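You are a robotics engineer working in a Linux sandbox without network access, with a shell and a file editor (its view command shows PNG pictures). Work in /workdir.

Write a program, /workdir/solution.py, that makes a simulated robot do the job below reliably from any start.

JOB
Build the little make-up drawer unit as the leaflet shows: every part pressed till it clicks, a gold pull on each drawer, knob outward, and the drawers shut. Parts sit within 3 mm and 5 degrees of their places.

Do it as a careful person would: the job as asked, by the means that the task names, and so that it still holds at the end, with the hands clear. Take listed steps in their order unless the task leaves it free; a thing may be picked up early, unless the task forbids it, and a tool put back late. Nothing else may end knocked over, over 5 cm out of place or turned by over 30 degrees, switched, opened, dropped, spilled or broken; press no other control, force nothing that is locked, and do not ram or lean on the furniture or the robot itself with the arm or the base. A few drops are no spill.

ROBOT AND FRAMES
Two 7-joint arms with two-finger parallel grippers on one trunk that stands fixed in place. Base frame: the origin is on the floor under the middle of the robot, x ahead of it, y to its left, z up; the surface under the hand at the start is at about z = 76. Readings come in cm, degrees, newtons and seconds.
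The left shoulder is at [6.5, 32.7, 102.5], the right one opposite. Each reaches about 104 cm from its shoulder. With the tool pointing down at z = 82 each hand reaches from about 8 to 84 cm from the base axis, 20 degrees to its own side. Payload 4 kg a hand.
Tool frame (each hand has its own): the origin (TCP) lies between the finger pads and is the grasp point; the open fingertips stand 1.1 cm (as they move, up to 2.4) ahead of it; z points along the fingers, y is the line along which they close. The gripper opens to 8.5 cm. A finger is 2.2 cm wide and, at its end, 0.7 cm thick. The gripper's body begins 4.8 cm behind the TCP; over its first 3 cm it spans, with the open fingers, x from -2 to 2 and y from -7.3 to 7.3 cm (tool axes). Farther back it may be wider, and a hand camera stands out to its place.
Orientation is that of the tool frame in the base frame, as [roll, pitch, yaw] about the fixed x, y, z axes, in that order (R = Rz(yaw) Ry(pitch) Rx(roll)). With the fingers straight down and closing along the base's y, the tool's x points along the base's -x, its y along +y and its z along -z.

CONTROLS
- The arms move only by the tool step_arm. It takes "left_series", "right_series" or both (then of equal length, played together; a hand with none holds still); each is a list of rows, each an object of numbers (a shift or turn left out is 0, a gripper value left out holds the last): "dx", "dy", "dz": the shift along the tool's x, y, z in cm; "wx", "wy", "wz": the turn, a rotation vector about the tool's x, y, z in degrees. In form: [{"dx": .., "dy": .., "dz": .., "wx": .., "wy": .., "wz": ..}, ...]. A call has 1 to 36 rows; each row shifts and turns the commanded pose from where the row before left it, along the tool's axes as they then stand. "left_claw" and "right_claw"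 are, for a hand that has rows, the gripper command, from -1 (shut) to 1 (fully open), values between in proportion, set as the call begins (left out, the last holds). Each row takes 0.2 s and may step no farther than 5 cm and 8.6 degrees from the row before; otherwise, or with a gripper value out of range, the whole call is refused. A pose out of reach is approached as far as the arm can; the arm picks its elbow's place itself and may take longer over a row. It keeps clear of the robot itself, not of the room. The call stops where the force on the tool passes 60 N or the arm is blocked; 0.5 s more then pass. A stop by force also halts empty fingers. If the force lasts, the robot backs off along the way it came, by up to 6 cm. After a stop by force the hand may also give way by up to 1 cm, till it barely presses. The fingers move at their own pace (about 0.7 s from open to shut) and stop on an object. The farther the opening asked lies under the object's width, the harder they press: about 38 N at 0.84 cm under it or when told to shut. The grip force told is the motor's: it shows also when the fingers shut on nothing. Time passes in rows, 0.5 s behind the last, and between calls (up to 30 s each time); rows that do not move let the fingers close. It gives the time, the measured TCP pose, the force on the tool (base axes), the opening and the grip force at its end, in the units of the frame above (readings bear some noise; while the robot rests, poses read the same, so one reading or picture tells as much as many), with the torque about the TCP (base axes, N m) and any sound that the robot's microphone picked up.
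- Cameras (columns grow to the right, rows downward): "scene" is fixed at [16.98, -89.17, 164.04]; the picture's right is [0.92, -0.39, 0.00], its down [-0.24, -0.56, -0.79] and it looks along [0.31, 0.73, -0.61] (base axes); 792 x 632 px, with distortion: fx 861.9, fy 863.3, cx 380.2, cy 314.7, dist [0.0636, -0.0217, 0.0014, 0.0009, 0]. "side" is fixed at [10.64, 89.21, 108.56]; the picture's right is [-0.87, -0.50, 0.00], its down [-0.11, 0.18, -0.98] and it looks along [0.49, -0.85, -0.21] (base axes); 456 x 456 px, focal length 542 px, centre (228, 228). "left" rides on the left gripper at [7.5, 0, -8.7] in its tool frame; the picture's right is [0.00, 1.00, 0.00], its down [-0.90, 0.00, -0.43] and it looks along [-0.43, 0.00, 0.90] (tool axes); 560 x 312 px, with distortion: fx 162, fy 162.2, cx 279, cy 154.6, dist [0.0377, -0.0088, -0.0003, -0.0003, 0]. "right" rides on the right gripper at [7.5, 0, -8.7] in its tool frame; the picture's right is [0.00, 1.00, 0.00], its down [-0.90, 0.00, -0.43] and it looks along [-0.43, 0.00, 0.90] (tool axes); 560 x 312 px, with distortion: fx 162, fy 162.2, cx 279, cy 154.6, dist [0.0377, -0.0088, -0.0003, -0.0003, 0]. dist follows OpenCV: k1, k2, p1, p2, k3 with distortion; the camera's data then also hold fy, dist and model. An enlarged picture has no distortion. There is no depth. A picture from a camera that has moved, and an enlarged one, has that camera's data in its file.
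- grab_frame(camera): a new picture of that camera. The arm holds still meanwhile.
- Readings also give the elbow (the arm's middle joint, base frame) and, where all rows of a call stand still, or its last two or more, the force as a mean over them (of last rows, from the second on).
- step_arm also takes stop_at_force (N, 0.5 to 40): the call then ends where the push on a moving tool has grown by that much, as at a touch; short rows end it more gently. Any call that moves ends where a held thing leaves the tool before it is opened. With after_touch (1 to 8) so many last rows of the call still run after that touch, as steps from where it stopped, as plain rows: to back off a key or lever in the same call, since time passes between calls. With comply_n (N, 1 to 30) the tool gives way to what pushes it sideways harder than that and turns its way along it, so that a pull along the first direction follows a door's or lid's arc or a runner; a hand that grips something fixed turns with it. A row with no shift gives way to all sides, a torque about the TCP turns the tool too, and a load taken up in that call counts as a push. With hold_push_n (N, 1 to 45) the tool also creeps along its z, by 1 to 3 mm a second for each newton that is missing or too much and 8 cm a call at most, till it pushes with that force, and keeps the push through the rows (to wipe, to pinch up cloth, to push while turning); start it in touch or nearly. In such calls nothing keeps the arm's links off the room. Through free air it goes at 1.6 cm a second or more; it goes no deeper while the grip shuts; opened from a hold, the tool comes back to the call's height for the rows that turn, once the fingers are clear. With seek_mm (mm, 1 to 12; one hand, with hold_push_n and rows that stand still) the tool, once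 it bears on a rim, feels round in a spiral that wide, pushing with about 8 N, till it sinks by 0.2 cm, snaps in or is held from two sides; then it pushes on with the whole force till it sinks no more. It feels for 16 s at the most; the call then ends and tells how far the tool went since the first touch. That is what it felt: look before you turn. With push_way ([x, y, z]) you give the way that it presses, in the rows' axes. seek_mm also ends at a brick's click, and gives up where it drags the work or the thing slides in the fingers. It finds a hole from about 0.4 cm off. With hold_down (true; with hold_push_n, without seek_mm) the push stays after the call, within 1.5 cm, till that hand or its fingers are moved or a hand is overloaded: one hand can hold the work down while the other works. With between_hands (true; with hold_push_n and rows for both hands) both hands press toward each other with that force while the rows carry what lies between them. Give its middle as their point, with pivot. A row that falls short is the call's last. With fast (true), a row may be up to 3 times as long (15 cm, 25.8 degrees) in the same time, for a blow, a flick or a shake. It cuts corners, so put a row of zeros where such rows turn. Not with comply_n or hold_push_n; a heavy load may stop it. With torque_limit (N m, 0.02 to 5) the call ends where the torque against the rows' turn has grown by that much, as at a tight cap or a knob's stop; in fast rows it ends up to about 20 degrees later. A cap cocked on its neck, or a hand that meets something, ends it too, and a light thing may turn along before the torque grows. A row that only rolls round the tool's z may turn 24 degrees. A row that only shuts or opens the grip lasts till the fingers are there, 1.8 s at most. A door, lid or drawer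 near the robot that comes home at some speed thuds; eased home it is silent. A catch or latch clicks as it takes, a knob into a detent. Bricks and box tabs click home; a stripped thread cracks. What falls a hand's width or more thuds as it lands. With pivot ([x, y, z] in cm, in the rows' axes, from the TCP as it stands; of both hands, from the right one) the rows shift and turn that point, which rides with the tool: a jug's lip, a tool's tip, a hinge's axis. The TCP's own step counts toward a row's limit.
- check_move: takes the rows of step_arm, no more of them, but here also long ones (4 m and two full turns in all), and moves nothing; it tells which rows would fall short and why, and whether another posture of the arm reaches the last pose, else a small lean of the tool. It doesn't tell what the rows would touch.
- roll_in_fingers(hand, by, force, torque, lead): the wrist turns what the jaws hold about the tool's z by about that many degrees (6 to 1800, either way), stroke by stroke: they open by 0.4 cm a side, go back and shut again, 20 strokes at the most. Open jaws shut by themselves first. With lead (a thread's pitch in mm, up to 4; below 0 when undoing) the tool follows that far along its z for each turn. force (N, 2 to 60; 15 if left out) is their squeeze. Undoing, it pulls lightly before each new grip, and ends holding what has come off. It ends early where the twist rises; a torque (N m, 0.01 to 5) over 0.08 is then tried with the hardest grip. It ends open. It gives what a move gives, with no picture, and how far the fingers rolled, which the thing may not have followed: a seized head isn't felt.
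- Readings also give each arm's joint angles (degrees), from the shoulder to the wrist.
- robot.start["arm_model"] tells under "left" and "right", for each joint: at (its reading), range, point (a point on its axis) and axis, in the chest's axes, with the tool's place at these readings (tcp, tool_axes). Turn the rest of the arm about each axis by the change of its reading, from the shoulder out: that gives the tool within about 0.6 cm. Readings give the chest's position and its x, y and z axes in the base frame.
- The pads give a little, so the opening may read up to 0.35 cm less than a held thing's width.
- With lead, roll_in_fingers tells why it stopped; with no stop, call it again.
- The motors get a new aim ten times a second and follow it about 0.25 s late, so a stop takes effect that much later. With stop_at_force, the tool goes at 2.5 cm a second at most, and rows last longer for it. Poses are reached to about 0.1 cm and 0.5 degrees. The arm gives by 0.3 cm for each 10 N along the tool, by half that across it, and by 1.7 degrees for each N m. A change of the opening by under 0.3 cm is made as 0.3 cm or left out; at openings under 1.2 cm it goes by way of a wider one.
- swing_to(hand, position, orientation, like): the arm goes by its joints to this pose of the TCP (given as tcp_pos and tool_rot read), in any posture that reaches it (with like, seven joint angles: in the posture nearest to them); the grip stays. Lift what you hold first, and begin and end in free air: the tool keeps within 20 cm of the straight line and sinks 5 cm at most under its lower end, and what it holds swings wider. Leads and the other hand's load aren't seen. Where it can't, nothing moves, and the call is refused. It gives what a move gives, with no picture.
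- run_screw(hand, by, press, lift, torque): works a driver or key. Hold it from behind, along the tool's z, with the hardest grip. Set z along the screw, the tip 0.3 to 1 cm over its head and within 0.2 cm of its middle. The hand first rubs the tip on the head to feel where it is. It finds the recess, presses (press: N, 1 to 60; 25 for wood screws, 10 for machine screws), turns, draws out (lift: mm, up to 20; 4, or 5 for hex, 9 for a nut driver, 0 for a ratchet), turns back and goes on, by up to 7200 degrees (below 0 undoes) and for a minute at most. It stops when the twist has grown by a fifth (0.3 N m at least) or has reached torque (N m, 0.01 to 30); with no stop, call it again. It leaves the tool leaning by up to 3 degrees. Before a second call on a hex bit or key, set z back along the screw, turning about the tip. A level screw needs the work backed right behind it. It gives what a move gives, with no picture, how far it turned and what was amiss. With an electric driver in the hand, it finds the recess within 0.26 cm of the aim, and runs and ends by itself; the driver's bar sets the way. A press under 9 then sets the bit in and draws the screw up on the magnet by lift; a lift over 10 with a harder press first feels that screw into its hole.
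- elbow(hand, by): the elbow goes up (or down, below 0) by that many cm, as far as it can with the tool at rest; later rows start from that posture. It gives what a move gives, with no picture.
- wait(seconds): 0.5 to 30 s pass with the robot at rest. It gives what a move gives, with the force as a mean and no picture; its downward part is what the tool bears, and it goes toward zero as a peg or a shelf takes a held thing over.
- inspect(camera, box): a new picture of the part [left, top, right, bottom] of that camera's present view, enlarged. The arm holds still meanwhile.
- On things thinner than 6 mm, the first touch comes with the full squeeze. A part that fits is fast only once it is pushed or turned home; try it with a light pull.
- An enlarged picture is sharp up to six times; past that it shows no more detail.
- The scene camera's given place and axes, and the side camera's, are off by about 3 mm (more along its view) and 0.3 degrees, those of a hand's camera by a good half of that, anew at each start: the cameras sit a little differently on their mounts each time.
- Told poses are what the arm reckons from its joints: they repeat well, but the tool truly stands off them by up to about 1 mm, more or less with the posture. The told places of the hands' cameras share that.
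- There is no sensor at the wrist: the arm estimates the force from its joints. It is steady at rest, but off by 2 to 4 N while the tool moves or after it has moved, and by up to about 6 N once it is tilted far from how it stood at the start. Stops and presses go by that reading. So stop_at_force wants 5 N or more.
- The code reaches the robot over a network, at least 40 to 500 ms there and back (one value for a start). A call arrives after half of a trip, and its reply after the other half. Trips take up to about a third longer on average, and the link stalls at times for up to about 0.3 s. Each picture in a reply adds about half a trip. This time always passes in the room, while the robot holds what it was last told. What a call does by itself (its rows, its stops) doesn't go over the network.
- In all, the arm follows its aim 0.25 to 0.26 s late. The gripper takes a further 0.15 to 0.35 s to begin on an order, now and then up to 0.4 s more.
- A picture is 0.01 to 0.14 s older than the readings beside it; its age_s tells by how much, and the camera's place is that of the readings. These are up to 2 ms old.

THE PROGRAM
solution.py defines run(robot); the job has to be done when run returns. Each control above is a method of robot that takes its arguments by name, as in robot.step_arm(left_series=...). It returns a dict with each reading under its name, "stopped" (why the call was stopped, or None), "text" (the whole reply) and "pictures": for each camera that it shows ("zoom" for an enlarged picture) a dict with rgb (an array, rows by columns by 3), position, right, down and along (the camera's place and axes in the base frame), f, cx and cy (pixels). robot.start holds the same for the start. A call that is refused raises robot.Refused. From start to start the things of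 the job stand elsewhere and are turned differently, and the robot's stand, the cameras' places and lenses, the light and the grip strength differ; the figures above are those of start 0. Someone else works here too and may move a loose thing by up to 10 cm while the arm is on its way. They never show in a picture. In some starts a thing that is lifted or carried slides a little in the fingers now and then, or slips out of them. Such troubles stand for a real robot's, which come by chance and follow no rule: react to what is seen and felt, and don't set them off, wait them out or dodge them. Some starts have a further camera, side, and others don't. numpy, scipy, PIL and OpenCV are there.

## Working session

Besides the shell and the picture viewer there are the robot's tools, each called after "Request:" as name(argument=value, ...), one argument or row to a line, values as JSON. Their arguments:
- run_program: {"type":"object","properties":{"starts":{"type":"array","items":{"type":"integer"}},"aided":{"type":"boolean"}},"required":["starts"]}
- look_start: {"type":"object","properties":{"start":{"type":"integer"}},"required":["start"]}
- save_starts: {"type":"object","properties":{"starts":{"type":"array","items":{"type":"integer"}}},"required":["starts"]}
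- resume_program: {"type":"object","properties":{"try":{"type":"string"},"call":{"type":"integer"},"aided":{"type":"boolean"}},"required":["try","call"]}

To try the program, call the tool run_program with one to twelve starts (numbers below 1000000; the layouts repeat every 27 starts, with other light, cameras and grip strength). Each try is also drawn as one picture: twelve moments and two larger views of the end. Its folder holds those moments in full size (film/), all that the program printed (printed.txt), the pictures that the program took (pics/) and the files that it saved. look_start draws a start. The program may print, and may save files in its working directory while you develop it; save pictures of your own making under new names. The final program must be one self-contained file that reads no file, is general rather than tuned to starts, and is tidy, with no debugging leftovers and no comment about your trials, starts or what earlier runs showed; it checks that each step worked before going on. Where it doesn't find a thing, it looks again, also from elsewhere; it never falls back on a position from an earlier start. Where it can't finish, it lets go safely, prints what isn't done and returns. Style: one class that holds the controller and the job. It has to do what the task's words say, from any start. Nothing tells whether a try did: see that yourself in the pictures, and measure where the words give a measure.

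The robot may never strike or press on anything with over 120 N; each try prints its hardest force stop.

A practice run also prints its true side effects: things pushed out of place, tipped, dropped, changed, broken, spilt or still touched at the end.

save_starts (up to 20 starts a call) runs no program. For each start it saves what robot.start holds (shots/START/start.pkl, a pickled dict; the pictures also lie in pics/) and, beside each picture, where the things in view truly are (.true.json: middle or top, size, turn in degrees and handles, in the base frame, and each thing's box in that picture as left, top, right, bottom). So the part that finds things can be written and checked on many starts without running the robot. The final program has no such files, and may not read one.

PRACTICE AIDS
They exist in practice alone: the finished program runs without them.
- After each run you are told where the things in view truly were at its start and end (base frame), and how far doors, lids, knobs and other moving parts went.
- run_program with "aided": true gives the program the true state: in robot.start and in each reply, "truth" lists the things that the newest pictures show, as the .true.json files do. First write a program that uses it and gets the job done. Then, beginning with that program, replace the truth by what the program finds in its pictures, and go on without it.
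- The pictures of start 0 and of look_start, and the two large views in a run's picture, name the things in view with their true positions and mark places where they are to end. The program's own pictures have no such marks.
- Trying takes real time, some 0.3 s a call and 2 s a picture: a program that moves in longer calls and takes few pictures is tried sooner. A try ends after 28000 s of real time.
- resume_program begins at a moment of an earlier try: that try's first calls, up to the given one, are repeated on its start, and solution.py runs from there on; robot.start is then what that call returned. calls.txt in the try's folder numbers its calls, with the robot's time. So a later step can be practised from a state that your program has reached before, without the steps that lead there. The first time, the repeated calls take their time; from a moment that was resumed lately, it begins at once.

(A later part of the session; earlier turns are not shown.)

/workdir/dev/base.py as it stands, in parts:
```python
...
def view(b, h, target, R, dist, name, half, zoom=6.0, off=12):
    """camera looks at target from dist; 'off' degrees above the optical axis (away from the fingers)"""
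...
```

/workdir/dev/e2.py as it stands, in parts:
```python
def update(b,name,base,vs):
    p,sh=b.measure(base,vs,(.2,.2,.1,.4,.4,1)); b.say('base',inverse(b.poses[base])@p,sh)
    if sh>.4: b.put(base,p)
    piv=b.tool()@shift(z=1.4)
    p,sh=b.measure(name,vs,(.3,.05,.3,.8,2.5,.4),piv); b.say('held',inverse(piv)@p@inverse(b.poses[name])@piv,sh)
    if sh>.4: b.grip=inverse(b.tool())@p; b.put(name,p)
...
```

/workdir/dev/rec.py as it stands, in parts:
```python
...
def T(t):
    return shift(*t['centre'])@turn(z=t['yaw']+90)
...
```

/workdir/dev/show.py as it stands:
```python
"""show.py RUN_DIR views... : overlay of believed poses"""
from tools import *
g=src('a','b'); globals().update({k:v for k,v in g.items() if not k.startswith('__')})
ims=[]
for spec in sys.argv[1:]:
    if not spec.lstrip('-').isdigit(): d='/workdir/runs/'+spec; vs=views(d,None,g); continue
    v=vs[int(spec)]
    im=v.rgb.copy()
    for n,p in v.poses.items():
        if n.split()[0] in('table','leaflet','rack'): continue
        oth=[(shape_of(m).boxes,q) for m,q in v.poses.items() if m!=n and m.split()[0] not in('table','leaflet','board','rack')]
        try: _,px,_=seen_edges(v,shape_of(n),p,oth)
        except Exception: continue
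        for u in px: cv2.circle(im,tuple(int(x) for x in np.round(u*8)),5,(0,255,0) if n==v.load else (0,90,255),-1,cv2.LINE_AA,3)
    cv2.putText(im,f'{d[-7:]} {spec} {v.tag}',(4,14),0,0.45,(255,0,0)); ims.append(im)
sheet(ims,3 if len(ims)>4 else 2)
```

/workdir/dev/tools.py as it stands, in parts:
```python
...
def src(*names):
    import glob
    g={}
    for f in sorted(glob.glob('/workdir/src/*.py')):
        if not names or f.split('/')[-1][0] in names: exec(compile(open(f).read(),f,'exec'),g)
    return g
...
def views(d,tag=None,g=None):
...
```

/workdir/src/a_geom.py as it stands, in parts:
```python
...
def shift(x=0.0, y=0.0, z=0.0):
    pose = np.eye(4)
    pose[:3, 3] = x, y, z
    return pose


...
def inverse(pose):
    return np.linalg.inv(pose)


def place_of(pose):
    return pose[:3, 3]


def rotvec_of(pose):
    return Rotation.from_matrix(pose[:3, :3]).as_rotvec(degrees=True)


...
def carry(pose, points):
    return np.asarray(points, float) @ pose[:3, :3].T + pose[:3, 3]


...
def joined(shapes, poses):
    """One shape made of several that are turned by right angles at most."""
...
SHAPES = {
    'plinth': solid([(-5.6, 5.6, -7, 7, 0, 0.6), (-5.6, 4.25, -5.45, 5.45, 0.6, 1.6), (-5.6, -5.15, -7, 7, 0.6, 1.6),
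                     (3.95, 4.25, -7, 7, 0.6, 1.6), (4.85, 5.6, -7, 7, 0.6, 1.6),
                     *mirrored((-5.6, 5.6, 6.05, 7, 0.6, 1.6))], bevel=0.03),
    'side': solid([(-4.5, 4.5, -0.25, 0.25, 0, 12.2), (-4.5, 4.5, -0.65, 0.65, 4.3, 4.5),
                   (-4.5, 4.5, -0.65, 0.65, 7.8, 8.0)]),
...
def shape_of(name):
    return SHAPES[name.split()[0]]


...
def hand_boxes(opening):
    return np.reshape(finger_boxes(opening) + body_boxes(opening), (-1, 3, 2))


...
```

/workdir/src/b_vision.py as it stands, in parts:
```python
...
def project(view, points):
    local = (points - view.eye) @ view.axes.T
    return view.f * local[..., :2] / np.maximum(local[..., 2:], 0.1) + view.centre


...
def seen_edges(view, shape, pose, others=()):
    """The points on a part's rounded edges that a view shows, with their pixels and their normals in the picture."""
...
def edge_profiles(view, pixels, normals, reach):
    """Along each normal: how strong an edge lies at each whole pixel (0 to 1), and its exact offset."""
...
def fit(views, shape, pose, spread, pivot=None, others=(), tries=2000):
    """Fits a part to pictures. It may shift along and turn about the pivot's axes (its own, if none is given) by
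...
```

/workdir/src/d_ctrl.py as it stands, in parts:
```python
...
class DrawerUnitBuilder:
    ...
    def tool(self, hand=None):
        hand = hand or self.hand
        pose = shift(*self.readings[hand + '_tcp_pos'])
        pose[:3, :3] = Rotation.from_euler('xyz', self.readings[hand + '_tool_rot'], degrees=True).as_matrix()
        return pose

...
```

Request:
run_program(
  starts=[0,21,9,27,48,36],
  aided=true,
)

```text
start 0: the program ran to its end; ended at 128 s after 74 calls; force stops 0; side effects: mini side0 is still touched; picture: runs/012_start0/film.png
truly, at the start (base frame, cm): pink drawer middle [55.1, 25.5, 78.4], turned -90.0 degrees; pink drawer middle [67.9, 25.5, 78.4], turned -90.0 degrees; pink drawer middle [64.8, 41.0, 78.4], turned 30.0 degrees; ribbed side panel middle [67.7, -22.4, 83.0], turned -90.0 degrees; ribbed side panel middle [67.7, -27.9, 83.0], turned -90.0 degrees; plain back panel middle [69.3, -11.5, 83.0], turned -90.0 degrees; cream top tray middle [56.1, -11.5, 79.5], turned -90.0 degrees; divider middle [55.3, -25.5, 78.6], turned -90.0 degrees; gold drawer pull middle [50.3, 40.0, 77.7], turned 37.0 degrees; gold drawer pull middle [58.6, 14.6, 77.7], turned -105.0 degrees; gold drawer pull middle [54.5, 39.0, 77.7], turned 76.0 degrees; drawer kit board middle [61.5, 8.0, 77.2], turned -90.0 degrees; cream plinth middle [67.6, 8.0, 77.7], turned -90.0 degrees
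truly, at the end (base frame, cm): pink drawer middle [55.1, 25.5, 78.4], turned -90.0 degrees; pink drawer middle [67.9, 25.5, 78.4], turned -90.0 degrees; pink drawer middle [64.8, 41.0, 78.4], turned 30.0 degrees; ribbed side panel middle [66.2, 13.8, 87.3], turned -90.0 degrees; ribbed side panel middle [67.7, -28.0, 83.0], turned -90.0 degrees; plain back panel middle [69.5, -11.5, 83.0], turned -90.0 degrees; cream top tray middle [56.1, -11.5, 79.5], turned -90.0 degrees; divider middle [55.3, -25.5, 78.6], turned -90.0 degrees; gold drawer pull middle [50.3, 40.0, 77.7], turned 37.0 degrees; gold drawer pull middle [58.6, 14.7, 77.7], turned -105.0 degrees; gold drawer pull middle [54.5, 39.1, 77.7], turned 76.0 degrees; cream plinth middle [67.7, 8.1, 77.7], turned -90.0 degrees; drawer kit board middle [61.5, 8.0, 77.2], turned -90.0 degrees; drawer kit leaflet middle [84.3, 8.0, 89.3], turned -90.0 degrees; eye pencil middle [96.9, -1.8, 83.5], turned -89.0 degrees; lip crayon middle [99.4, -1.7, 82.7], turned -91.0 degrees
EXC

start 21: the program ran to its end; ended at 207 s after 101 calls; force stops 0; side effects: mini side0 is still touched; picture: runs/012_start21/film.png
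truly, at the start (base frame, cm): pink drawer middle [57.1, 21.9, 78.4], turned -83.0 degrees; pink drawer middle [72.9, 20.5, 78.4], turned -90.0 degrees; pink drawer middle [70.5, 35.7, 78.4], turned 86.0 degrees; ribbed side panel middle [72.7, -27.4, 83.0], turned -90.0 degrees; ribbed side panel middle [72.7, -32.9, 83.0], turned -90.0 degrees; plain back panel middle [74.3, -16.5, 83.0], turned -90.0 degrees; cream top tray middle [61.1, -16.5, 79.5], turned -90.0 degrees; divider middle [60.3, -30.5, 78.6], turned -90.0 degrees; gold drawer pull middle [56.7, 39.2, 77.7], turned -157.0 degrees; gold drawer pull middle [62.0, 40.7, 77.7], turned -85.0 degrees; gold drawer pull middle [57.6, 5.6, 77.7], turned 56.0 degrees; drawer kit board middle [66.5, 3.0, 77.2], turned -90.0 degrees; cream plinth middle [72.6, 3.0, 77.7], turned -90.0 degrees
truly, at the end (base frame, cm): pink drawer middle [57.1, 21.9, 78.4], turned -83.0 degrees; pink drawer middle [72.9, 20.5, 78.4], turned -90.0 degrees; pink drawer middle [70.6, 35.7, 78.4], turned 86.0 degrees; ribbed side panel middle [70.9, 9.0, 87.3], turned -91.0 degrees; ribbed side panel middle [72.7, -33.0, 83.0], turned -90.0 degrees; plain back panel middle [74.5, -16.5, 83.0], turned -90.0 degrees; cream top tray middle [61.1, -16.5, 79.5], turned -90.0 degrees; divider middle [60.3, -30.5, 78.6], turned -90.0 degrees; gold drawer pull middle [56.7, 39.2, 77.7], turned -157.0 degrees; gold drawer pull middle [62.0, 40.8, 77.7], turned -85.0 degrees; gold drawer pull middle [57.7, 5.7, 77.7], turned 56.0 degrees; cream plinth middle [72.8, 3.1, 77.7], turned -91.0 degrees; drawer kit board middle [66.5, 3.0, 77.2], turned -90.0 degrees; drawer kit leaflet middle [89.3, 3.0, 89.3], turned -90.0 degrees; eye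 pencil middle [101.9, -6.8, 83.5], turned -89.0 degrees; lip crayon middle [104.4, -6.7, 82.7], turned -91.0 degrees
EXC

start 9: the program ran to its end; ended at 134 s after 72 calls; force stops 0; side effects: mini side0 is still touched; picture: runs/012_start9/film.png
truly, at the start (base frame, cm): pink drawer middle [56.8, 17.6, 78.4], turned -96.0 degrees; pink drawer middle [72.9, 10.5, 78.4], turned -90.0 degrees; pink drawer middle [75.0, 26.6, 78.4], turned -123.0 degrees; ribbed side panel middle [72.7, -37.4, 83.0], turned -90.0 degrees; ribbed side panel middle [72.7, -42.9, 83.0], turned -90.0 degrees; plain back panel middle [74.3, -26.5, 83.0], turned -90.0 degrees; cream top tray middle [59.7, -27.8, 79.5], turned 18.0 degrees; divider middle [60.3, -40.5, 78.6], turned -90.0 degrees; gold drawer pull middle [59.6, 32.1, 77.7], turned 88.0 degrees; gold drawer pull middle [54.2, 27.0, 77.7], turned 153.0 degrees; gold drawer pull middle [55.4, -0.2, 77.7], turned -32.0 degrees; drawer kit board middle [66.5, -7.0, 77.2], turned -90.0 degrees
truly, at the end (base frame, cm): pink drawer middle [56.8, 17.6, 78.4], turned -96.0 degrees; pink drawer middle [72.9, 10.5, 78.4], turned -90.0 degrees; pink drawer middle [75.0, 26.6, 78.4], turned -123.0 degrees; ribbed side panel middle [72.5, -1.3, 87.2], turned -90.0 degrees; ribbed side panel middle [72.7, -43.0, 83.0], turned -90.0 degrees; plain back panel middle [74.5, -26.5, 83.0], turned -90.0 degrees; cream top tray middle [59.7, -27.8, 79.5], turned 18.0 degrees; divider middle [60.3, -40.5, 78.6], turned -90.0 degrees; gold drawer pull middle [59.7, 32.1, 77.7], turned 88.0 degrees; gold drawer pull middle [54.2, 27.1, 77.7], turned 153.0 degrees; gold drawer pull middle [55.4, -0.2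, 77.7], turned -32.0 degrees; cream plinth middle [72.9, -7.0, 77.7], turned -91.0 degrees; drawer kit board middle [66.5, -7.0, 77.2], turned -90.0 degrees; drawer kit leaflet middle [89.3, -7.0, 89.3], turned -90.0 degrees; eye pencil middle [101.9, -16.8, 83.5], turned -89.0 degrees; blusher brush middle [106.4, -17.1, 83.3], turned -89.0 degrees
EXC

start 27: the program ran to its end; ended at 338 s after 201 calls; force stops 0; side effects: none; picture: runs/012_start27/film.png
truly, at the start (base frame, cm): pink drawer middle [55.1, 25.5, 78.4], turned -90.0 degrees; pink drawer middle [67.9, 25.5, 78.4], turned -90.0 degrees; pink drawer middle [64.8, 41.0, 78.4], turned 30.0 degrees; ribbed side panel middle [67.7, -22.4, 83.0], turned -90.0 degrees; ribbed side panel middle [67.7, -27.9, 83.0], turned -90.0 degrees; plain back panel middle [69.3, -11.5, 83.0], turned -90.0 degrees; cream top tray middle [56.1, -11.5, 79.5], turned -90.0 degrees; divider middle [55.3, -25.5, 78.6], turned -90.0 degrees; gold drawer pull middle [50.3, 40.0, 77.7], turned 37.0 degrees; gold drawer pull middle [58.6, 14.6, 77.7], turned -105.0 degrees; gold drawer pull middle [54.5, 39.0, 77.7], turned 76.0 degrees; drawer kit board middle [61.5, 8.0, 77.2], turned -90.0 degrees; cream plinth middle [67.6, 8.0, 77.7], turned -90.0 degrees
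truly, at the end (base frame, cm): pink drawer middle [68.5, 8.0, 80.0], turned -90.0 degrees; pink drawer middle [68.5, 8.1, 83.5], turned -90.0 degrees; pink drawer middle [64.8, 41.0, 78.4], turned 31.0 degrees; ribbed side panel middle [68.3, 13.8, 83.6], turned -90.0 degrees; ribbed side panel middle [68.3, 2.3, 83.6], turned -90.0 degrees; plain back panel middle [73.4, 8.0, 83.6], turned -90.0 degrees; cream top tray middle [56.1, -11.5, 79.5], turned -90.0 degrees; divider middle [55.3, -25.5, 78.6], turned -90.0 degrees; gold drawer pull middle [67.5, 36.5, 79.1], turned 31.0 degrees; gold drawer pull middle [63.3, 8.0, 80.7], turned -90.0 degrees; gold drawer pull middle [63.3, 8.1, 84.2], turned -90.0 degrees; cream plinth middle [68.9, 8.0, 77.7], turned -90.0 degrees; drawer kit board middle [61.5, 8.0, 77.2], turned -90.0 degrees; drawer kit leaflet middle [84.3, 8.0, 89.3], turned -90.0 degrees; side hook middle [97.4, 57.5, 81.5], turned 108.0 degrees; side hook middle [100.1, 58.2, 81.5], turned 108.0 degrees
EXC

start 48: the program ran to its end; ended at 149 s after 83 calls; force stops 0; side effects: mini side0 is still touched; picture: runs/012_start48/film.png
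truly, at the start (base frame, cm): pink drawer middle [57.1, 21.9, 78.4], turned -83.0 degrees; pink drawer middle [72.9, 20.5, 78.4], turned -90.0 degrees; pink drawer middle [70.5, 35.7, 78.4], turned 86.0 degrees; ribbed side panel middle [72.7, -27.3, 83.0], turned -90.0 degrees; ribbed side panel middle [72.7, -32.8, 83.0], turned -90.0 degrees; plain back panel middle [74.3, -16.5, 83.0], turned -90.0 degrees; cream top tray middle [61.1, -16.5, 79.5], turned -90.0 degrees; divider middle [60.3, -30.5, 78.6], turned -90.0 degrees; gold drawer pull middle [56.7, 39.2, 77.7], turned -157.0 degrees; gold drawer pull middle [62.0, 40.7, 77.7], turned -85.0 degrees; gold drawer pull middle [57.6, 5.6, 77.7], turned 56.0 degrees; drawer kit board middle [66.5, 3.0, 77.2], turned -90.0 degrees; cream plinth middle [72.6, 3.0, 77.7], turned -90.0 degrees
truly, at the end (base frame, cm): pink drawer middle [57.1, 21.9, 78.4], turned -83.0 degrees; pink drawer middle [72.9, 20.5, 78.4], turned -90.0 degrees; pink drawer middle [70.5, 35.7, 78.4], turned 86.0 degrees; ribbed side panel middle [70.8, 9.1, 87.3], turned -91.0 degrees; ribbed side panel middle [72.7, -33.0, 83.0], turned -90.0 degrees; plain back panel middle [74.5, -16.5, 83.0], turned -90.0 degrees; cream top tray middle [61.1, -16.5, 79.5], turned -90.0 degrees; divider middle [60.3, -30.5, 78.6], turned -90.0 degrees; gold drawer pull middle [56.7, 39.2, 77.7], turned -157.0 degrees; gold drawer pull middle [62.0, 40.8, 77.7], turned -85.0 degrees; gold drawer pull middle [57.6, 5.7, 77.7], turned 56.0 degrees; cream plinth middle [72.7, 3.3, 77.7], turned -90.0 degrees; drawer kit board middle [66.5, 3.0, 77.2], turned -90.0 degrees; drawer kit leaflet middle [89.3, 3.0, 89.3], turned -90.0 degrees; lipstick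 cap middle [103.7, 3.1, 81.6], turned 172.0 degrees; slim lipstick cap middle [103.6, 0.7, 82.8], turned 170.0 degrees
EXC

start 36: the program ran to its end; ended at 229 s after 109 calls; force stops 0; side effects: mini side1 is still touched; picture: runs/012_start36/film.png
truly, at the start (base frame, cm): pink drawer middle [56.8, 17.6, 78.4], turned -96.0 degrees; pink drawer middle [72.9, 10.5, 78.4], turned -90.0 degrees; pink drawer middle [75.0, 26.6, 78.4], turned -123.0 degrees; ribbed side panel middle [72.7, -37.4, 83.0], turned -90.0 degrees; ribbed side panel middle [72.7, -42.9, 83.0], turned -90.0 degrees; plain back panel middle [74.3, -26.5, 83.0], turned -90.0 degrees; cream top tray middle [59.7, -27.8, 79.5], turned 18.0 degrees; divider middle [60.3, -40.5, 78.6], turned -90.0 degrees; gold drawer pull middle [59.6, 32.1, 77.7], turned 88.0 degrees; gold drawer pull middle [54.2, 27.0, 77.7], turned 153.0 degrees; gold drawer pull middle [55.4, -0.2, 77.7], turned -32.0 degrees; drawer kit board middle [66.5, -7.0, 77.2], turned -90.0 degrees; cream plinth middle [72.6, -7.0, 77.7], turned -90.0 degrees
truly, at the end (base frame, cm): pink drawer middle [56.8, 17.6, 78.4], turned -96.0 degrees; pink drawer middle [72.9, 10.5, 78.4], turned -90.0 degrees; pink drawer middle [75.0, 26.6, 78.4], turned -123.0 degrees; ribbed side panel middle [71.9, -1.1, 83.6], turned -89.0 degrees; ribbed side panel middle [69.1, -12.5, 87.5], turned -89.0 degrees; plain back panel middle [74.5, -26.5, 83.0], turned -90.0 degrees; cream top tray middle [59.7, -27.8, 79.5], turned 18.0 degrees; divider middle [60.3, -40.5, 78.6], turned -90.0 degrees; gold drawer pull middle [59.7, 32.1, 77.7], turned 88.0 degrees; gold drawer pull middle [54.2, 27.1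, 77.7], turned 153.0 degrees; gold drawer pull middle [55.4, -0.2, 77.7], turned -32.0 degrees; cream plinth middle [72.6, -6.8, 77.7], turned -89.0 degrees; drawer kit board middle [66.5, -7.0, 77.2], turned -90.0 degrees; drawer kit leaflet middle [89.3, -7.0, 89.3], turned -90.0 degrees; blue lip balm cap middle [109.3, -5.1, 80.4], turned 172.0 degrees; lip gloss cap with its wand middle [111.5, -5.3, 80.6], turned 172.0 degrees
EXC
```

```bash
cd /workdir && for d in runs/012_*; do echo == $d; grep -E '^(touch|sought|pressed|RESULT|in |home|rel|beyond|Runtime|.*Error)' $d/log.txt | sed 's/  */ /g' | cut -c1-110 | tr '\n' '|' | sed 's/RESULT[^|]*|/&\n/g; s/touch /T /g; s/sought [a-z]* *[0-9]* /S /g; s/pressed/P/g; s/heard: //g'; done | cut -c1-520 | head -60
```

```text
== runs/012_start0
T side 1 [ 0.04 0.04 0.76 0.03 -0.01 0. ] [-1. 0.4 5.6]|S [-0.06 0.08 0.32 -0.07 0.7 1.65] [-1.2 -0.6 9. ]|P [-1.8 -1.6 32.7] |RESULT side 1 0 False|
T side 1 [-0. -0.03 0.45 -0.12 -0.18 -0.18] [ 1.1 -0.7 0.7]|P [-3.7 -1.7 34.1] |RESULT side 1 1 False|
T side 1 [ 0.03 0. 0.49 -0.15 0.05 0.06] [-0.7 -0.2 2.2]|P [-1.3 -2.4 34.5] |RESULT side 1 2 False|
 if not ok: raise RuntimeError('failed')|RuntimeError: failed|== runs/012_start21
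T side 1 [ 0.05 -0.05 0.79 -0.26 -0.06 0.13] [-0.2 0.2 5.2]|S [ 0.12 0.02 0.38 -0.17 -0.46 0.87] [ 1.1 -2.7 6.3]|P [-3.7 -3.5 33.4] |RESULT side 1 0 False|
T side 1 [ 0.02 -0. 0.71 0.02 0.1 0.02] [-0.8 -0.3 4.1]|S [ 0.29 0.11 0.63 0.36 -0.51 -2. ] [-1. 0.6 9.1]|P [-2.9 -3.1 35.3] |RESULT side 1 1 False|
T side 1 [-0.05 -0.03 0.96 -0.12 0.13 -0.13] [-0.9 -0.9 6.5]|S [ 0. -0.04 0.93 0.23 -1.08 -1.05] [1.2 0.5 6.9]|RESULT side 1 2 False|
 if not ok: raise RuntimeError('failed')|RuntimeError: failed|== runs/012_start27
T side 1 [ 0.02 0.06 0.85 -0.11 -0.18 0.18] [-0.8 -0.5 4. ]|S [ 0.04 -0. -0.11 0.15 0.12 0.03] [ 0. -0.8 0.3]|P [ 0. -0.8 0.3] snap|RESULT side 1 0 True|
T side 2 [-0.04 -0. 0.46 -0.06 0.24 0.05] [-1. 0.1 0.8]|P [-0.1 -0.6 20.5] snap|RESULT side 2 0 True|
T back [ 0.14 -0.03 1.09 0.41 -0.29 0.1 ] [ 0.5 -0.5 8.9]|S [ 0.2 -0.4 0.92 0.01 -0.88 1.44] [ 2.4 -3.6 7.7]|RESULT back 0 False|
T back [ 0.07 -0.14 0.93 -0.06 -0.44 -0.06] [-0.9 -2.1 6.4]|S [ 0. 0.08 0.03 -0.06 -0.59 1.18] [ 0. -1.4 1.8]|P [-3. 1.9 22.2] snap|RESULT back 1 True|
T pull 2 [-0.02 -0.05 1.01 0.05 0.08 -0.3 ] [ 0.1 -1. 0.8]|P [-3.2 0.7 3.8] snap|RESULT pull 2 0 True|
in [-0.3 -1. 0.5]|home [-2.4 0.6 -0.6] |rel [-0.04 -0.07 0.07 0.2 -0.3 -0.2 ]|beyond [-2. 0.1 -0.4] |rel [-0.04 -0.07 0.07 0.07 -0.19 -0.18]|T pull 3 [ 0.06 0.02 1.03 0.07 -0.2 0.15] [-0.1 -3.4 -2.2]|P [-0.5 1.1 8.4] snap|RESULT pull 3 0 True|
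in [-0.6 0.6 0. ]|home [-1.8 0.5 -0.1] |rel [-0.03 0.08 0.09 -0.15 -0.03 0.14]|beyond [-4. 0.2 -0.1] |rel [-0.04 0.04 0.2 -0.28 -0.06 0.06]|T pull 1 [-0.03 0.03 1.38 -0.02 0.04 0.27] [-0.4 1.4 4.1]|S [-0.06 0.11 -0.14 -0.02 -0.66 0.37] [-2.4 0.8 -1.1]|P [-2.4 0.8 -1.1] snap|RESULT pull 1 0 True|
AttributeError: 'NoneType' object has no attribute 'hand'|== runs/012_start36
T side 1 [ 0.11 0.01 0.85 -0.32 -0.44 0.16] [-2.9 -1. 4.2]|S [ 0.28 0.05 0.61 0.05 -1.44 -0.32] [-1.8 -0.3 6.5]|P [-1.8 -1.4 33.5] |RESULT side 1 0 False|
T side 1 [-0.01 -0.02 0.9 -0.35 -0.12 -0.27] [-3.9 -0.7 6.7]|S [ 0.05 -0.04 0.29 -0.55 0.48 -0.23] [-0.7 -1.7 0.6]|P [ 0.5 -1.6 31.4] snap|RESULT side 1 1 True|
T side 2 [ 0.04 -0.02 0.95 -0.1 0.04 -0.11] [-1. 0.1 6.5]|S [ 0.21 -0.02 0.86 -0.1 -0.36 1.69] [3.4 0.3 6.7]|RESULT side 2 0 False|
T side 2 [ 0.07 -0.04 0.73 -0.18 -0.06 -0.31] [ 1.4 -0.3 4.6]|S [ 0.09 0.06 0.68 0.12 -0.16 1.34] [1.4 0.3 8.5]|P [-2.3 -0.8 34.3] |RESULT side 2 1 False|
T side 2 [-0.08 -0.05 0.47 -0.04 0.32 0.07] [-0.8 -0.2 3.6]|P [-2.9 -1.2 32.7] |RESULT side 2 2 False|
 if not ok: raise RuntimeError('failed')|RuntimeError: failed|== runs/012_start48
T side 1 [ 0.01 0. 0.82 -0.06 0.2 -0.22] [-1. -1.5 4.1]|S [ 0.15 0. 0.32 0.3 -0.4 1.07] [1.9 0.3 6.6]|P [-3.7 -3.2 34.3] |RESULT side 1 0 False|
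T side 1 [ 0.06 0.06 0.61 0.05 -0.45 0.13] [-0.8 0.6 4.3]|P [-4.3 -2.2 32. ] |RESULT side 1 1 False|
T side 1 [-0.07 0.06 0.9 -0.02 0.22 0.21] [-1.1 -1. 5.3]|S [ 0.03 0.1 0.87 0.61 -0.98 0.63] [3.4 0. 6.1]|RESULT side 1 2 False|
 if not ok: raise RuntimeError('failed')|RuntimeError: failed|== runs/012_start9
T side 1 [ 0.06 -0.01 0.81 -0.11 -0.25 -0.03] [-1.1 -1.9 5.2]|S [ 0.23 0.06 0.3 0.18 -1.05 0.26] [-1.2 0. 9.8]|P [-3.1 -1.4 35.1] |RESULT side 1 0 False|
T side 1 [ 0.05 0.02 0.62 -0. -0.33 0.14] [0.2 0.4 4.1]|P [-3.8 -1.5 34.8] |RESULT side 1 1 False|
T side 1 [ 0.09 -0.02 0.64 -0.21 -0.38 -0.16] [-0.6 0.6 0.7]|P [-3.5 -2.1 32.5] |RESULT side 1 2 False|
 if not ok: raise RuntimeError('failed')|RuntimeError: failed|
```

```bash
cd /workdir && grep -E 'view|^(base|held)' runs/012_start0/log.txt | tail -13 | cut -c1-90; cd dev; python3 show.py 012_start0 7 8 9 10 11 12 012_start9 7 8 10
```

```text
  #18 view 6 pick side 1
  #23 view 7 hover side 1
  #24 view 8 watch side 1
base [ 0.01  0.03 -0.07  0.12  0.03  0.03] 0.752289
held [ 0.06 -0.01  0.15  0.04  1.98  0.04] 0.84782606
  #40 view 9 hover side 1
  #41 view 10 watch side 1
base [ 0.01  0.05 -0.06  0.09  0.02  0.46] 0.7763975
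held [ 0.04  0.01 -0.11  0.03 -0.84 -0.01] 0.80288005
  #58 view 11 hover side 1
  #59 view 12 watch side 1
base [ 0.05  0.03 -0.02  0.05  0.01 -0.21] 0.71966755
held [-0.03 -0.   -0.04  0.03 -0.84 -0.02] 0.84921896
```

View /workdir/view/a.png

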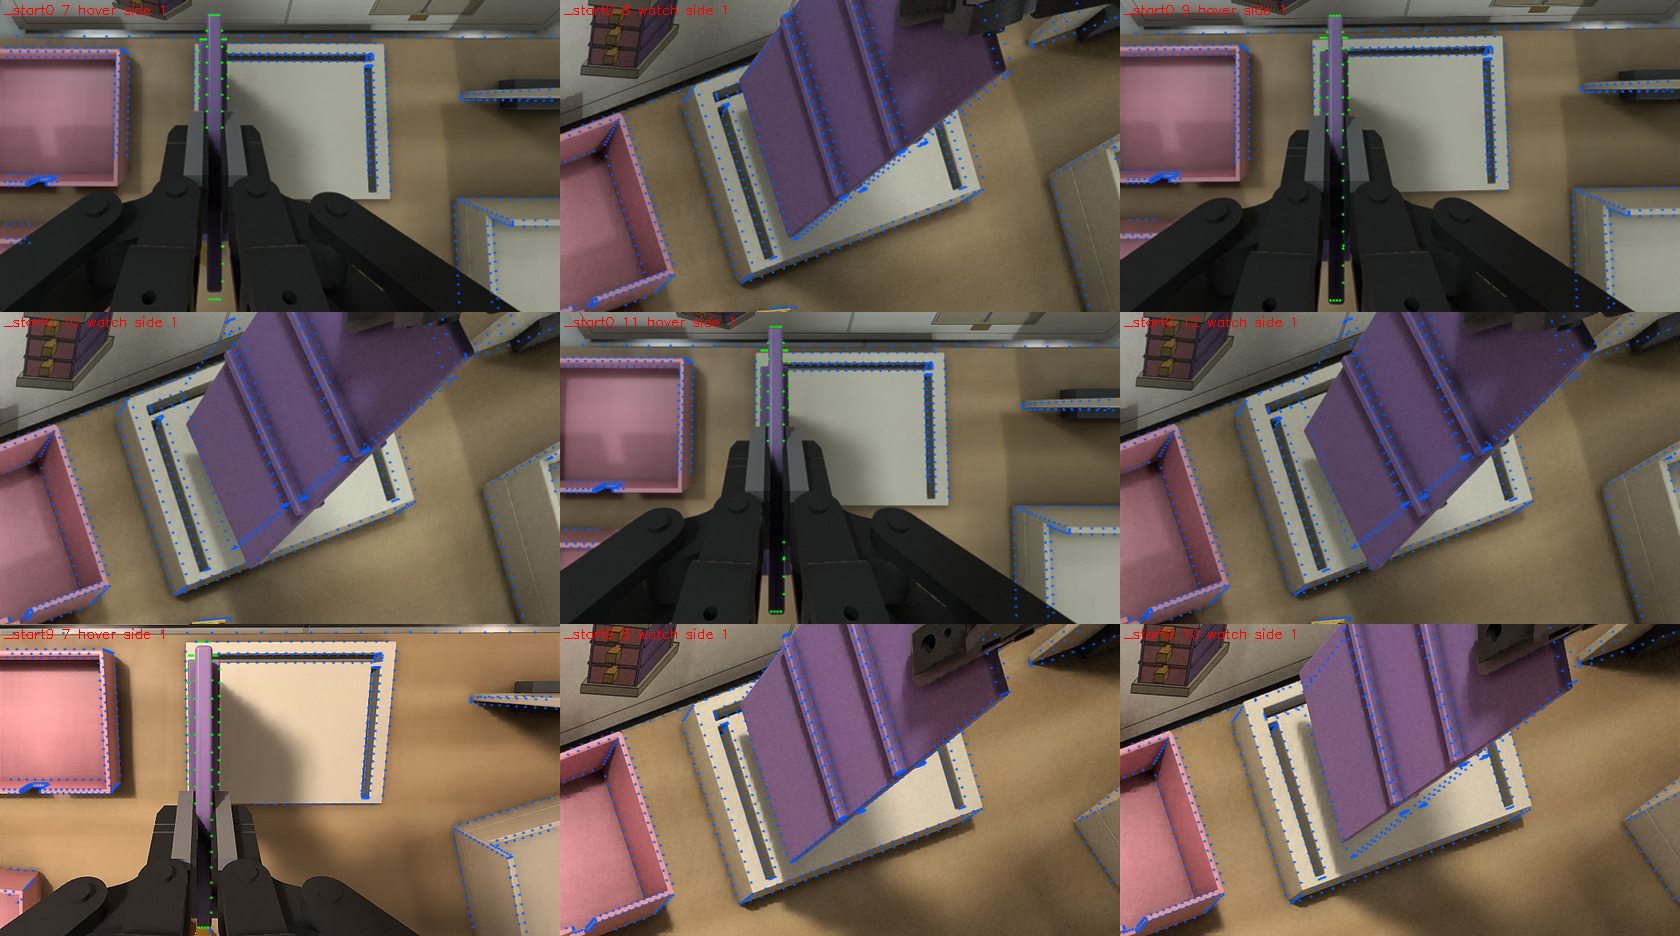

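```bash
cd /workdir/dev && cat > t2.py <<'EOF'
from tools import *
import glob
g=src('a','b'); globals().update({k:v for k,v in g.items() if not k.startswith('__')})
np.set_printoptions(precision=2,suppress=True,linewidth=200)
def P6(p): return np.array([*place_of(p),*rotvec_of(p)])
def fam(v,n): return [n]+[m for c,b in v.bases.items() if b==n for m in fam(v,c)]
def shp(v,n):
    ms=fam(v,n); return joined([shape_of(m) for m in ms],[inverse(v.poses[n])@v.poses[m] for m in ms])
def oth(v,n): return [(shape_of(m).boxes,q) for m,q in v.poses.items() if m not in fam(v,n) and m not in('table','board','leaflet')]
def moved(view,T):
    w=Record(**vars(view)); w.eye=carry(T,view.eye); w.axes=view.axes@T[:3,:3].T; return w
for d in sorted(glob.glob('/workdir/runs/012_*')):
    vs=views(d,None,g); done=set()
    for a,w in zip(vs,vs[1:]):
        if not (w.tag.startswith('watch') and a.load) or a.load in done: continue
        n=a.load; done.add(n)
        w.blockers=w.blockers+[(hand_boxes(a.opening),a.tool)]
        B=shp(a,'plinth'); H=shp(a,n); piv=a.tool@shift(z=1.4)
        p1,s1=fit([a],B,a.poses['plinth'],(.2,.2,.1,.4,.4,1),None,oth(a,'plinth'))
        p2,s2=fit([w],B,p1,(.25,.25,.25,.3,.3,.3),None,oth(a,'plinth'))
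        w2=moved(w,p1@inverse(p2))
        print(d[-7:],n,'watch off',P6(inverse(p1)@p2),round(s1,2),round(s2,2))
        for nm,V in (('own',[a]),('watch',[w2]),('both',[a,w2])):
            p,s=fit(V,H,a.poses[n],(.3,.08,.3,.8,2.5,.5),piv,oth(a,n))
            print('    %6s'%nm,P6(inverse(a.poses[n])@p),round(s,2))
EOF
python3 t2.py
```

```text
_start0 side 1 watch off [ 0.09  0.05 -0.14  0.01 -0.05  0.06] 0.75 0.84
       own [ 0.51  0.03 -0.09  0.06 -1.97 -0.04] 0.85
     watch [ 0.14 -0.08 -0.12 -0.27  0.06 -0.04] 0.66
      both [ 0.14 -0.06 -0.09 -0.31  0.06 -0.02] 0.67
start21 side 1 watch off [-0.03 -0.1  -0.01 -0.05 -0.07 -0.04] 0.63 0.85
       own [ 0.65  0.04 -0.03  0.16 -2.7   0.14] 0.87
     watch [ 0.25 -0.08 -0.14 -0.27 -0.31  0.15] 0.79
      both [ 0.24 -0.03 -0.08 -0.29 -0.32  0.17] 0.77
start27 side 1 watch off [ 0.11  0.22 -0.18  0.02 -0.06  0.05] 0.76 0.85
       own [ 0.04 -0.   -0.16 -0.03 -0.07 -0.03] 0.88
     watch [ 0.17 -0.05 -0.1  -0.15 -0.35  0.08] 0.77
      both [ 0.16 -0.03 -0.06 -0.17 -0.36  0.04] 0.74
start27 side 2 watch off [ 0.13  0.25 -0.11  0.26  0.14  0.17] 0.88 0.8
       own [-0.01  0.   -0.11  0.02  0.42  0.04] 0.86
     watch [ 0.08  0.08  0.02  0.39 -0.42  0.1 ] 0.74
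      both [ 0.09  0.05 -0.01  0.31 -0.39  0.03] 0.74
start27 back watch off [ 0.11  0.21  0.2  -0.32  0.18  0.18] 0.73 0.62
       own [ 0.03  0.49 -0.36  1.72 -0.07  0.18] 0.84
     watch [-0.04 -0.04 -0.11  0.09  0.15 -0.1 ] 0.73
      both [ 0.07  0.16 -0.41 -0.18 -0.26  0.27] 0.81
start27 drawer 1 watch off [ 0.11  0.25 -0.17  0.2  -0.14  0.23] 0.8 0.77
       own [-0.09  0.1   0.23  0.32  0.04  0.35] 0.89
     watch [-0.04  0.01  0.14  0.12  0.28  0.16] 0.84
      both [-0.06  0.09  0.22  0.28  0.07  0.31] 0.83
start27 drawer 2 watch off [ 0.08  0.28 -0.25  0.17  0.28  0.37] 0.78 0.77
       own [-0.04  0.02  0.04  0.21  0.27  0.13] 0.85
     watch [-0.   -0.04 -0.04 -0.1   0.01 -0.25] 0.82
      both [-0.01  0.01  0.01 -0.01 -0.05 -0.12] 0.82
start36 side 1 watch off [ 0.09 -0.05 -0.02 -0.11  0.01  0.01] 0.85 0.83
       own [ 0.69  0.05 -0.06  0.11 -0.96  0.13] 0.76
     watch [-0.06 -0.09 -0.24 -0.32  0.29 -0.13] 0.74
      both [-0.08 -0.01 -0.16 -0.3   0.28 -0.1 ] 0.74
start36 side 2 watch off [ 0.13 -0.09 -0.05  0.06  0.09 -0.03] 0.87 0.77
       own [ 1.1   0.01 -0.07  0.01 -1.85 -0.05] 0.86
     watch [-0.13 -0.13 -0.25 -0.72  0.27 -0.12] 0.8
      both [-0.2   0.08 -0.02  0.38  0.59 -0.08] 0.73
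start48 side 1 watch off [-0.16 -0.01  0.04 -0.07 -0.04 -0.05] 0.68 0.75
       own [ 0.35  0.08 -0.11  0.17 -1.55  0.19] 0.87
     watch [ 0.26 -0.1  -0.26 -0.43 -0.23  0.09] 0.56
      both [0.16 0.08 0.02 0.2  0.02 0.08] 0.45
_start9 side 1 watch off [ 0.04  0.07  0.03 -0.1   0.   -0.1 ] 0.91 0.89
       own [-0.38 -0.05 -0.1  -0.23  1.81 -0.03] 0.95
     watch [-0.1  -0.1  -0.09 -0.34  0.24 -0.  ] 0.81
      both [-0.11 -0.08 -0.07 -0.36  0.19  0.03] 0.81
```

```bash
cd /workdir/dev && cat > shapefit.py <<'EOF'
"""shapefit.py KIND GLOB : residual face offsets"""
from tools import *
import glob
g=src('a','b'); globals().update({k:v for k,v in g.items() if not k.startswith('__')})
np.set_printoptions(precision=3,suppress=True,linewidth=200)
kind=sys.argv[1]; S=SHAPES[kind]
sym={'side':(0,1),'back':(0,1),'divider':(0,1),'pull':(1,2)}.get(kind,(1,))
def face(p,n):
    a=int(np.abs(n).argmax()); c=p[a]; s=np.sign(n[a])
    if a in sym and c<0: c,s=-c,-s
    return (a,round(float(c),3),int(s))
F=sorted({face(p,n) for k in (0,1) for p,n in zip(S.points,S.normals[k])}); N=len(F)+1
H=np.zeros((N,N)); G=np.zeros(N); cnt=0; shares=[]
for d in sorted(sum((glob.glob('/workdir/runs/'+x) for x in sys.argv[2:]),[])):
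  for v in views(d,None,g):
    if not hasattr(v,'poses'): continue
    for n,pose in v.poses.items():
        if n.split()[0]!=kind: continue
        oth=[(shape_of(m).boxes,q) for m,q in v.poses.items() if m!=n and m not in('table','board','leaflet')]
        if len(seen_edges(v,S,pose,oth)[0])<0.3*len(S.points) or v.f/np.linalg.norm(place_of(pose)-v.eye)<16: continue
        pose,sh=fit([v],S,pose,(.2,.2,.15,.6,.6,1),None,oth)
        if sh<0.62: continue
        shares.append(sh)
        P,px,nr=seen_edges(v,S,pose,oth); loc=carry(inverse(pose),P)
        idx=np.linalg.norm(loc[:,None]-S.points[None],axis=2).argmin(1)
        st,off=edge_profiles(v,px,nr,6); sc=v.f/np.linalg.norm(P-v.eye,axis=1)
        lk=st*np.exp(-.5*(off/(0.06*sc[:,None]))**2); pk=lk.argmax(1); r=off[np.arange(len(px)),pk]; w=lk.max(1)/(0.02*sc+.3)**2
        def sl(mv): return np.sum((project(v,P+.01*mv)-px)*nr,1)/.01
        Jp=np.stack([sl(a+0*P) for a in np.eye(3)]+[sl(np.cross(a,P-place_of(pose))) for a in np.eye(3)],1)
        Jf=np.zeros((len(P),N))
        for k in (0,1):
            s=sl(S.normals[k][idx]@pose[:3,:3].T)
            for i,j in enumerate(idx): Jf[i,F.index(face(S.points[j],S.normals[k][j]))]+=s[i]
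        Jf[:,-1]=sl((P-carry(pose,S.points[idx]))/np.maximum(S.bevel[idx],1e-6)[:,None])*(S.bevel[idx]>0)
        A=(Jp.T*w)@Jp+np.diag([10,10,10,1e3,1e3,1e3]); B=(Jp.T*w)@Jf; K=np.linalg.solve(A,B)
        H+=(Jf.T*w)@Jf-B.T@K; G+=(Jf.T*w)@r-K.T@((Jp.T*w)@r); cnt+=1
pr=np.array([1/(.004 if np.isclose(abs(S.bounds[a]),abs(c)).any() and np.ptp(S.bounds[a])>8 else .03)**2 for a,c,s in F]+[1/.03**2])
x=np.linalg.solve(H+np.diag(pr),G); sd=np.sqrt(np.diag(np.linalg.inv(H+np.diag(pr))))
print(kind,cnt,'share',np.mean(shares).round(2),'bevel %+.3f'%x[-1],' '.join('%s%s%.2f>%.3f(%d)'%('xyz'[a],'+-'[s<0],c,c+s*e,1000*q) for (a,c,s),e,q in zip(F,x,sd)))
EOF
for k in side plinth back drawer pull tray divider; do python3 shapefit.py $k '012_*' '010_start[09]' '010_start19'; done
```

```text
side 0 share nan bevel +0.000 x+4.50>4.500(4) y+0.25>0.250(30) y+0.65>0.650(30) z-0.00>0.000(4) z-4.30>4.300(30) z+4.50>4.500(30) z-7.80>7.800(30) z+8.00>8.000(30) z+12.20>12.200(4)
plinth 0 share nan bevel +0.000 x--5.60>-5.600(4) x+-5.15>-5.150(30) x-3.95>3.950(30) x+4.25>4.250(30) x-4.85>4.850(30) x+5.60>5.600(4) y+5.45>5.450(30) y-6.05>6.050(30) y+7.00>7.000(4) z-0.00>0.000(30) z+0.60>0.600(30) z+1.60>1.600(30)
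back 0 share nan bevel +0.000 x+0.25>0.250(30) y+6.00>6.000(4) z-0.00>0.000(4) z+12.20>12.200(4)
drawer 28 share 0.83 bevel -0.037 x--4.70>-4.698(3) x+-4.40>-4.406(4) x-4.40>4.402(5) x+4.70>4.698(3) y-0.65>0.647(2) y-5.10>5.131(3) y+5.40>5.402(2) z-0.00>0.012(16) z+0.30>0.284(15) z+1.40>1.390(15) z+3.00>3.005(14)
pull 39 share 0.89 bevel -0.009 x--1.07>-1.066(15) x+0.42>0.422(14) x-0.82>0.825(14) x+1.07>1.071(14) y+0.60>0.589(2) y+1.00>0.995(3) y+1.20>1.191(4) z+0.80>0.791(4)
tray 0 share nan bevel +0.000 x--5.60>-5.600(4) x+-5.20>-5.200(30) x+-4.60>-4.600(30) x-4.60>4.600(30) x-5.20>5.200(30) x+5.60>5.600(4) y-0.20>0.200(30) y+0.50>0.500(30) y-6.60>6.600(30) y+7.00>7.000(4) z-0.00>0.000(30) z+1.30>1.300(30) z+3.20>3.200(30) z+5.20>5.200(30)
divider 0 share nan bevel +0.000 x+5.15>5.150(4) y+0.15>0.150(30) z-0.00>0.000(30) z+3.40>3.400(30)
numpy/_core/fromnumeric.py:3860: RuntimeWarning: Mean of empty slice.
  return _methods._mean(a, axis=axis, dtype=dtype,
numpy/_core/_methods.py:144: RuntimeWarning: invalid value encountered in scalar divide
  ret = ret.dtype.type(ret / rcount)
numpy/_core/fromnumeric.py:3860: RuntimeWarning: Mean of empty slice.
  return _methods._mean(a, axis=axis, dtype=dtype,
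numpy/_core/_methods.py:144: RuntimeWarning: invalid value encountered in scalar divide
  ret = ret.dtype.type(ret / rcount)
numpy/_core/fromnumeric.py:3860: RuntimeWarning: Mean of empty slice.
  return _methods._mean(a, axis=axis, dtype=dtype,
numpy/_core/_methods.py:144: RuntimeWarning: invalid value encountered in scalar divide
  ret = ret.dtype.type(ret / rcount)
numpy/_core/fromnumeric.py:3860: RuntimeWarning: Mean of empty slice.
  return _methods._mean(a, axis=axis, dtype=dtype,
numpy/_core/_methods.py:144: RuntimeWarning: invalid value encountered in scalar divide
  ret = ret.dtype.type(ret / rcount)
numpy/_core/fromnumeric.py:3860: RuntimeWarning: Mean of empty slice.
  return _methods._mean(a, axis=axis, dtype=dtype,
numpy/_core/_methods.py:144: RuntimeWarning: invalid value encountered in scalar divide
  ret = ret.dtype.type(ret / rcount)
```

```bash
cd /workdir/dev && sed -i 's/<16: continue/<10: continue/; s/^np.set_print/import warnings; warnings.simplefilter("ignore")\nnp.set_print/' shapefit.py && for k in side plinth back tray divider; do python3 shapefit.py $k '012_*' '010_start[09]' '010_start19'; done; python3 - <<'EOF'
from tools import *
g=src('a','b')
vs=views('/workdir/runs/012_start27',None,g)
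for i,v in enumerate(vs): print(i,v.tag,round(v.f),end=' | ')
EOF
python3 show.py 012_start27 12 13 14 19 20 22
```

```text
side 35 share 0.79 bevel -0.064 x+4.50>4.491(3) y+0.25>0.228(1) y+0.65>0.616(2) z-0.00>0.000(3) z-4.30>4.238(6) z+4.50>4.415(6) z-7.80>7.761(5) z+8.00>7.964(4) z+12.20>12.203(3)
plinth 42 share 0.81 bevel -0.103 x--5.60>-5.600(3) x+-5.15>-5.177(5) x-3.95>3.966(4) x+4.25>4.273(4) x-4.85>4.880(4) x+5.60>5.600(3) y+5.45>5.457(2) y-6.05>6.067(4) y+7.00>6.993(3) z-0.00>0.005(17) z+0.60>0.588(18) z+1.60>1.575(16)
back 9 share 0.84 bevel +0.028 x+0.25>0.245(5) y+6.00>6.000(3) z-0.00>0.000(3) z+12.20>12.200(3)
tray 4 share 0.8 bevel -0.040 x--5.60>-5.598(3) x+-5.20>-5.224(9) x+-4.60>-4.640(16) x-4.60>4.624(14) x-5.20>5.222(9) x+5.60>5.598(3) y-0.20>0.196(5) y+0.50>0.491(5) y-6.60>6.633(8) y+7.00>7.001(3) z-0.00>0.017(23) z+1.30>1.314(19) z+3.20>3.183(17) z+5.20>5.184(22)
divider 0 share nan bevel +0.000 x+5.15>5.150(4) y+0.15>0.150(30) z-0.00>0.000(30) z+3.40>3.400(30)
0 survey 312 | 1 survey 312 | 2 survey 469 | 3 survey 312 | 4 survey 312 | 5 survey 469 | 6 pick side 1 440 | 7 hover side 1 354 | 8 watch side 1 659 | 9 pick side 2 448 | 10 hover side 2 356 | 11 watch side 2 566 | 12 pick back 369 | 13 hover back 287 | 14 watch back 629 | 15 hover back 294 | 16 watch back 619 | 17 pick pull 2 974 | 18 hover pull 2 342 | 19 hover pull 2 974 | 20 pick drawer 1 430 | 21 mouth drawer 1 258 | 22 watch drawer 1 442 | 23 entered 226 | 24 home 169 | 25 home 167 | 26 pick drawer 2 407 | 27 pick pull 3 974 | 28 hover pull 3 579 | 29 hover pull 3 776 | 30 pick drawer 2 434 | 31 mouth drawer 2 273 | 32 watch drawer 2 460 | 33 entered 272 | 34 home 273 | 35 home 272 | 36 pick pull 1 973 | 37 hover pull 1 433 | 38 hover pull 1 783 | 
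```

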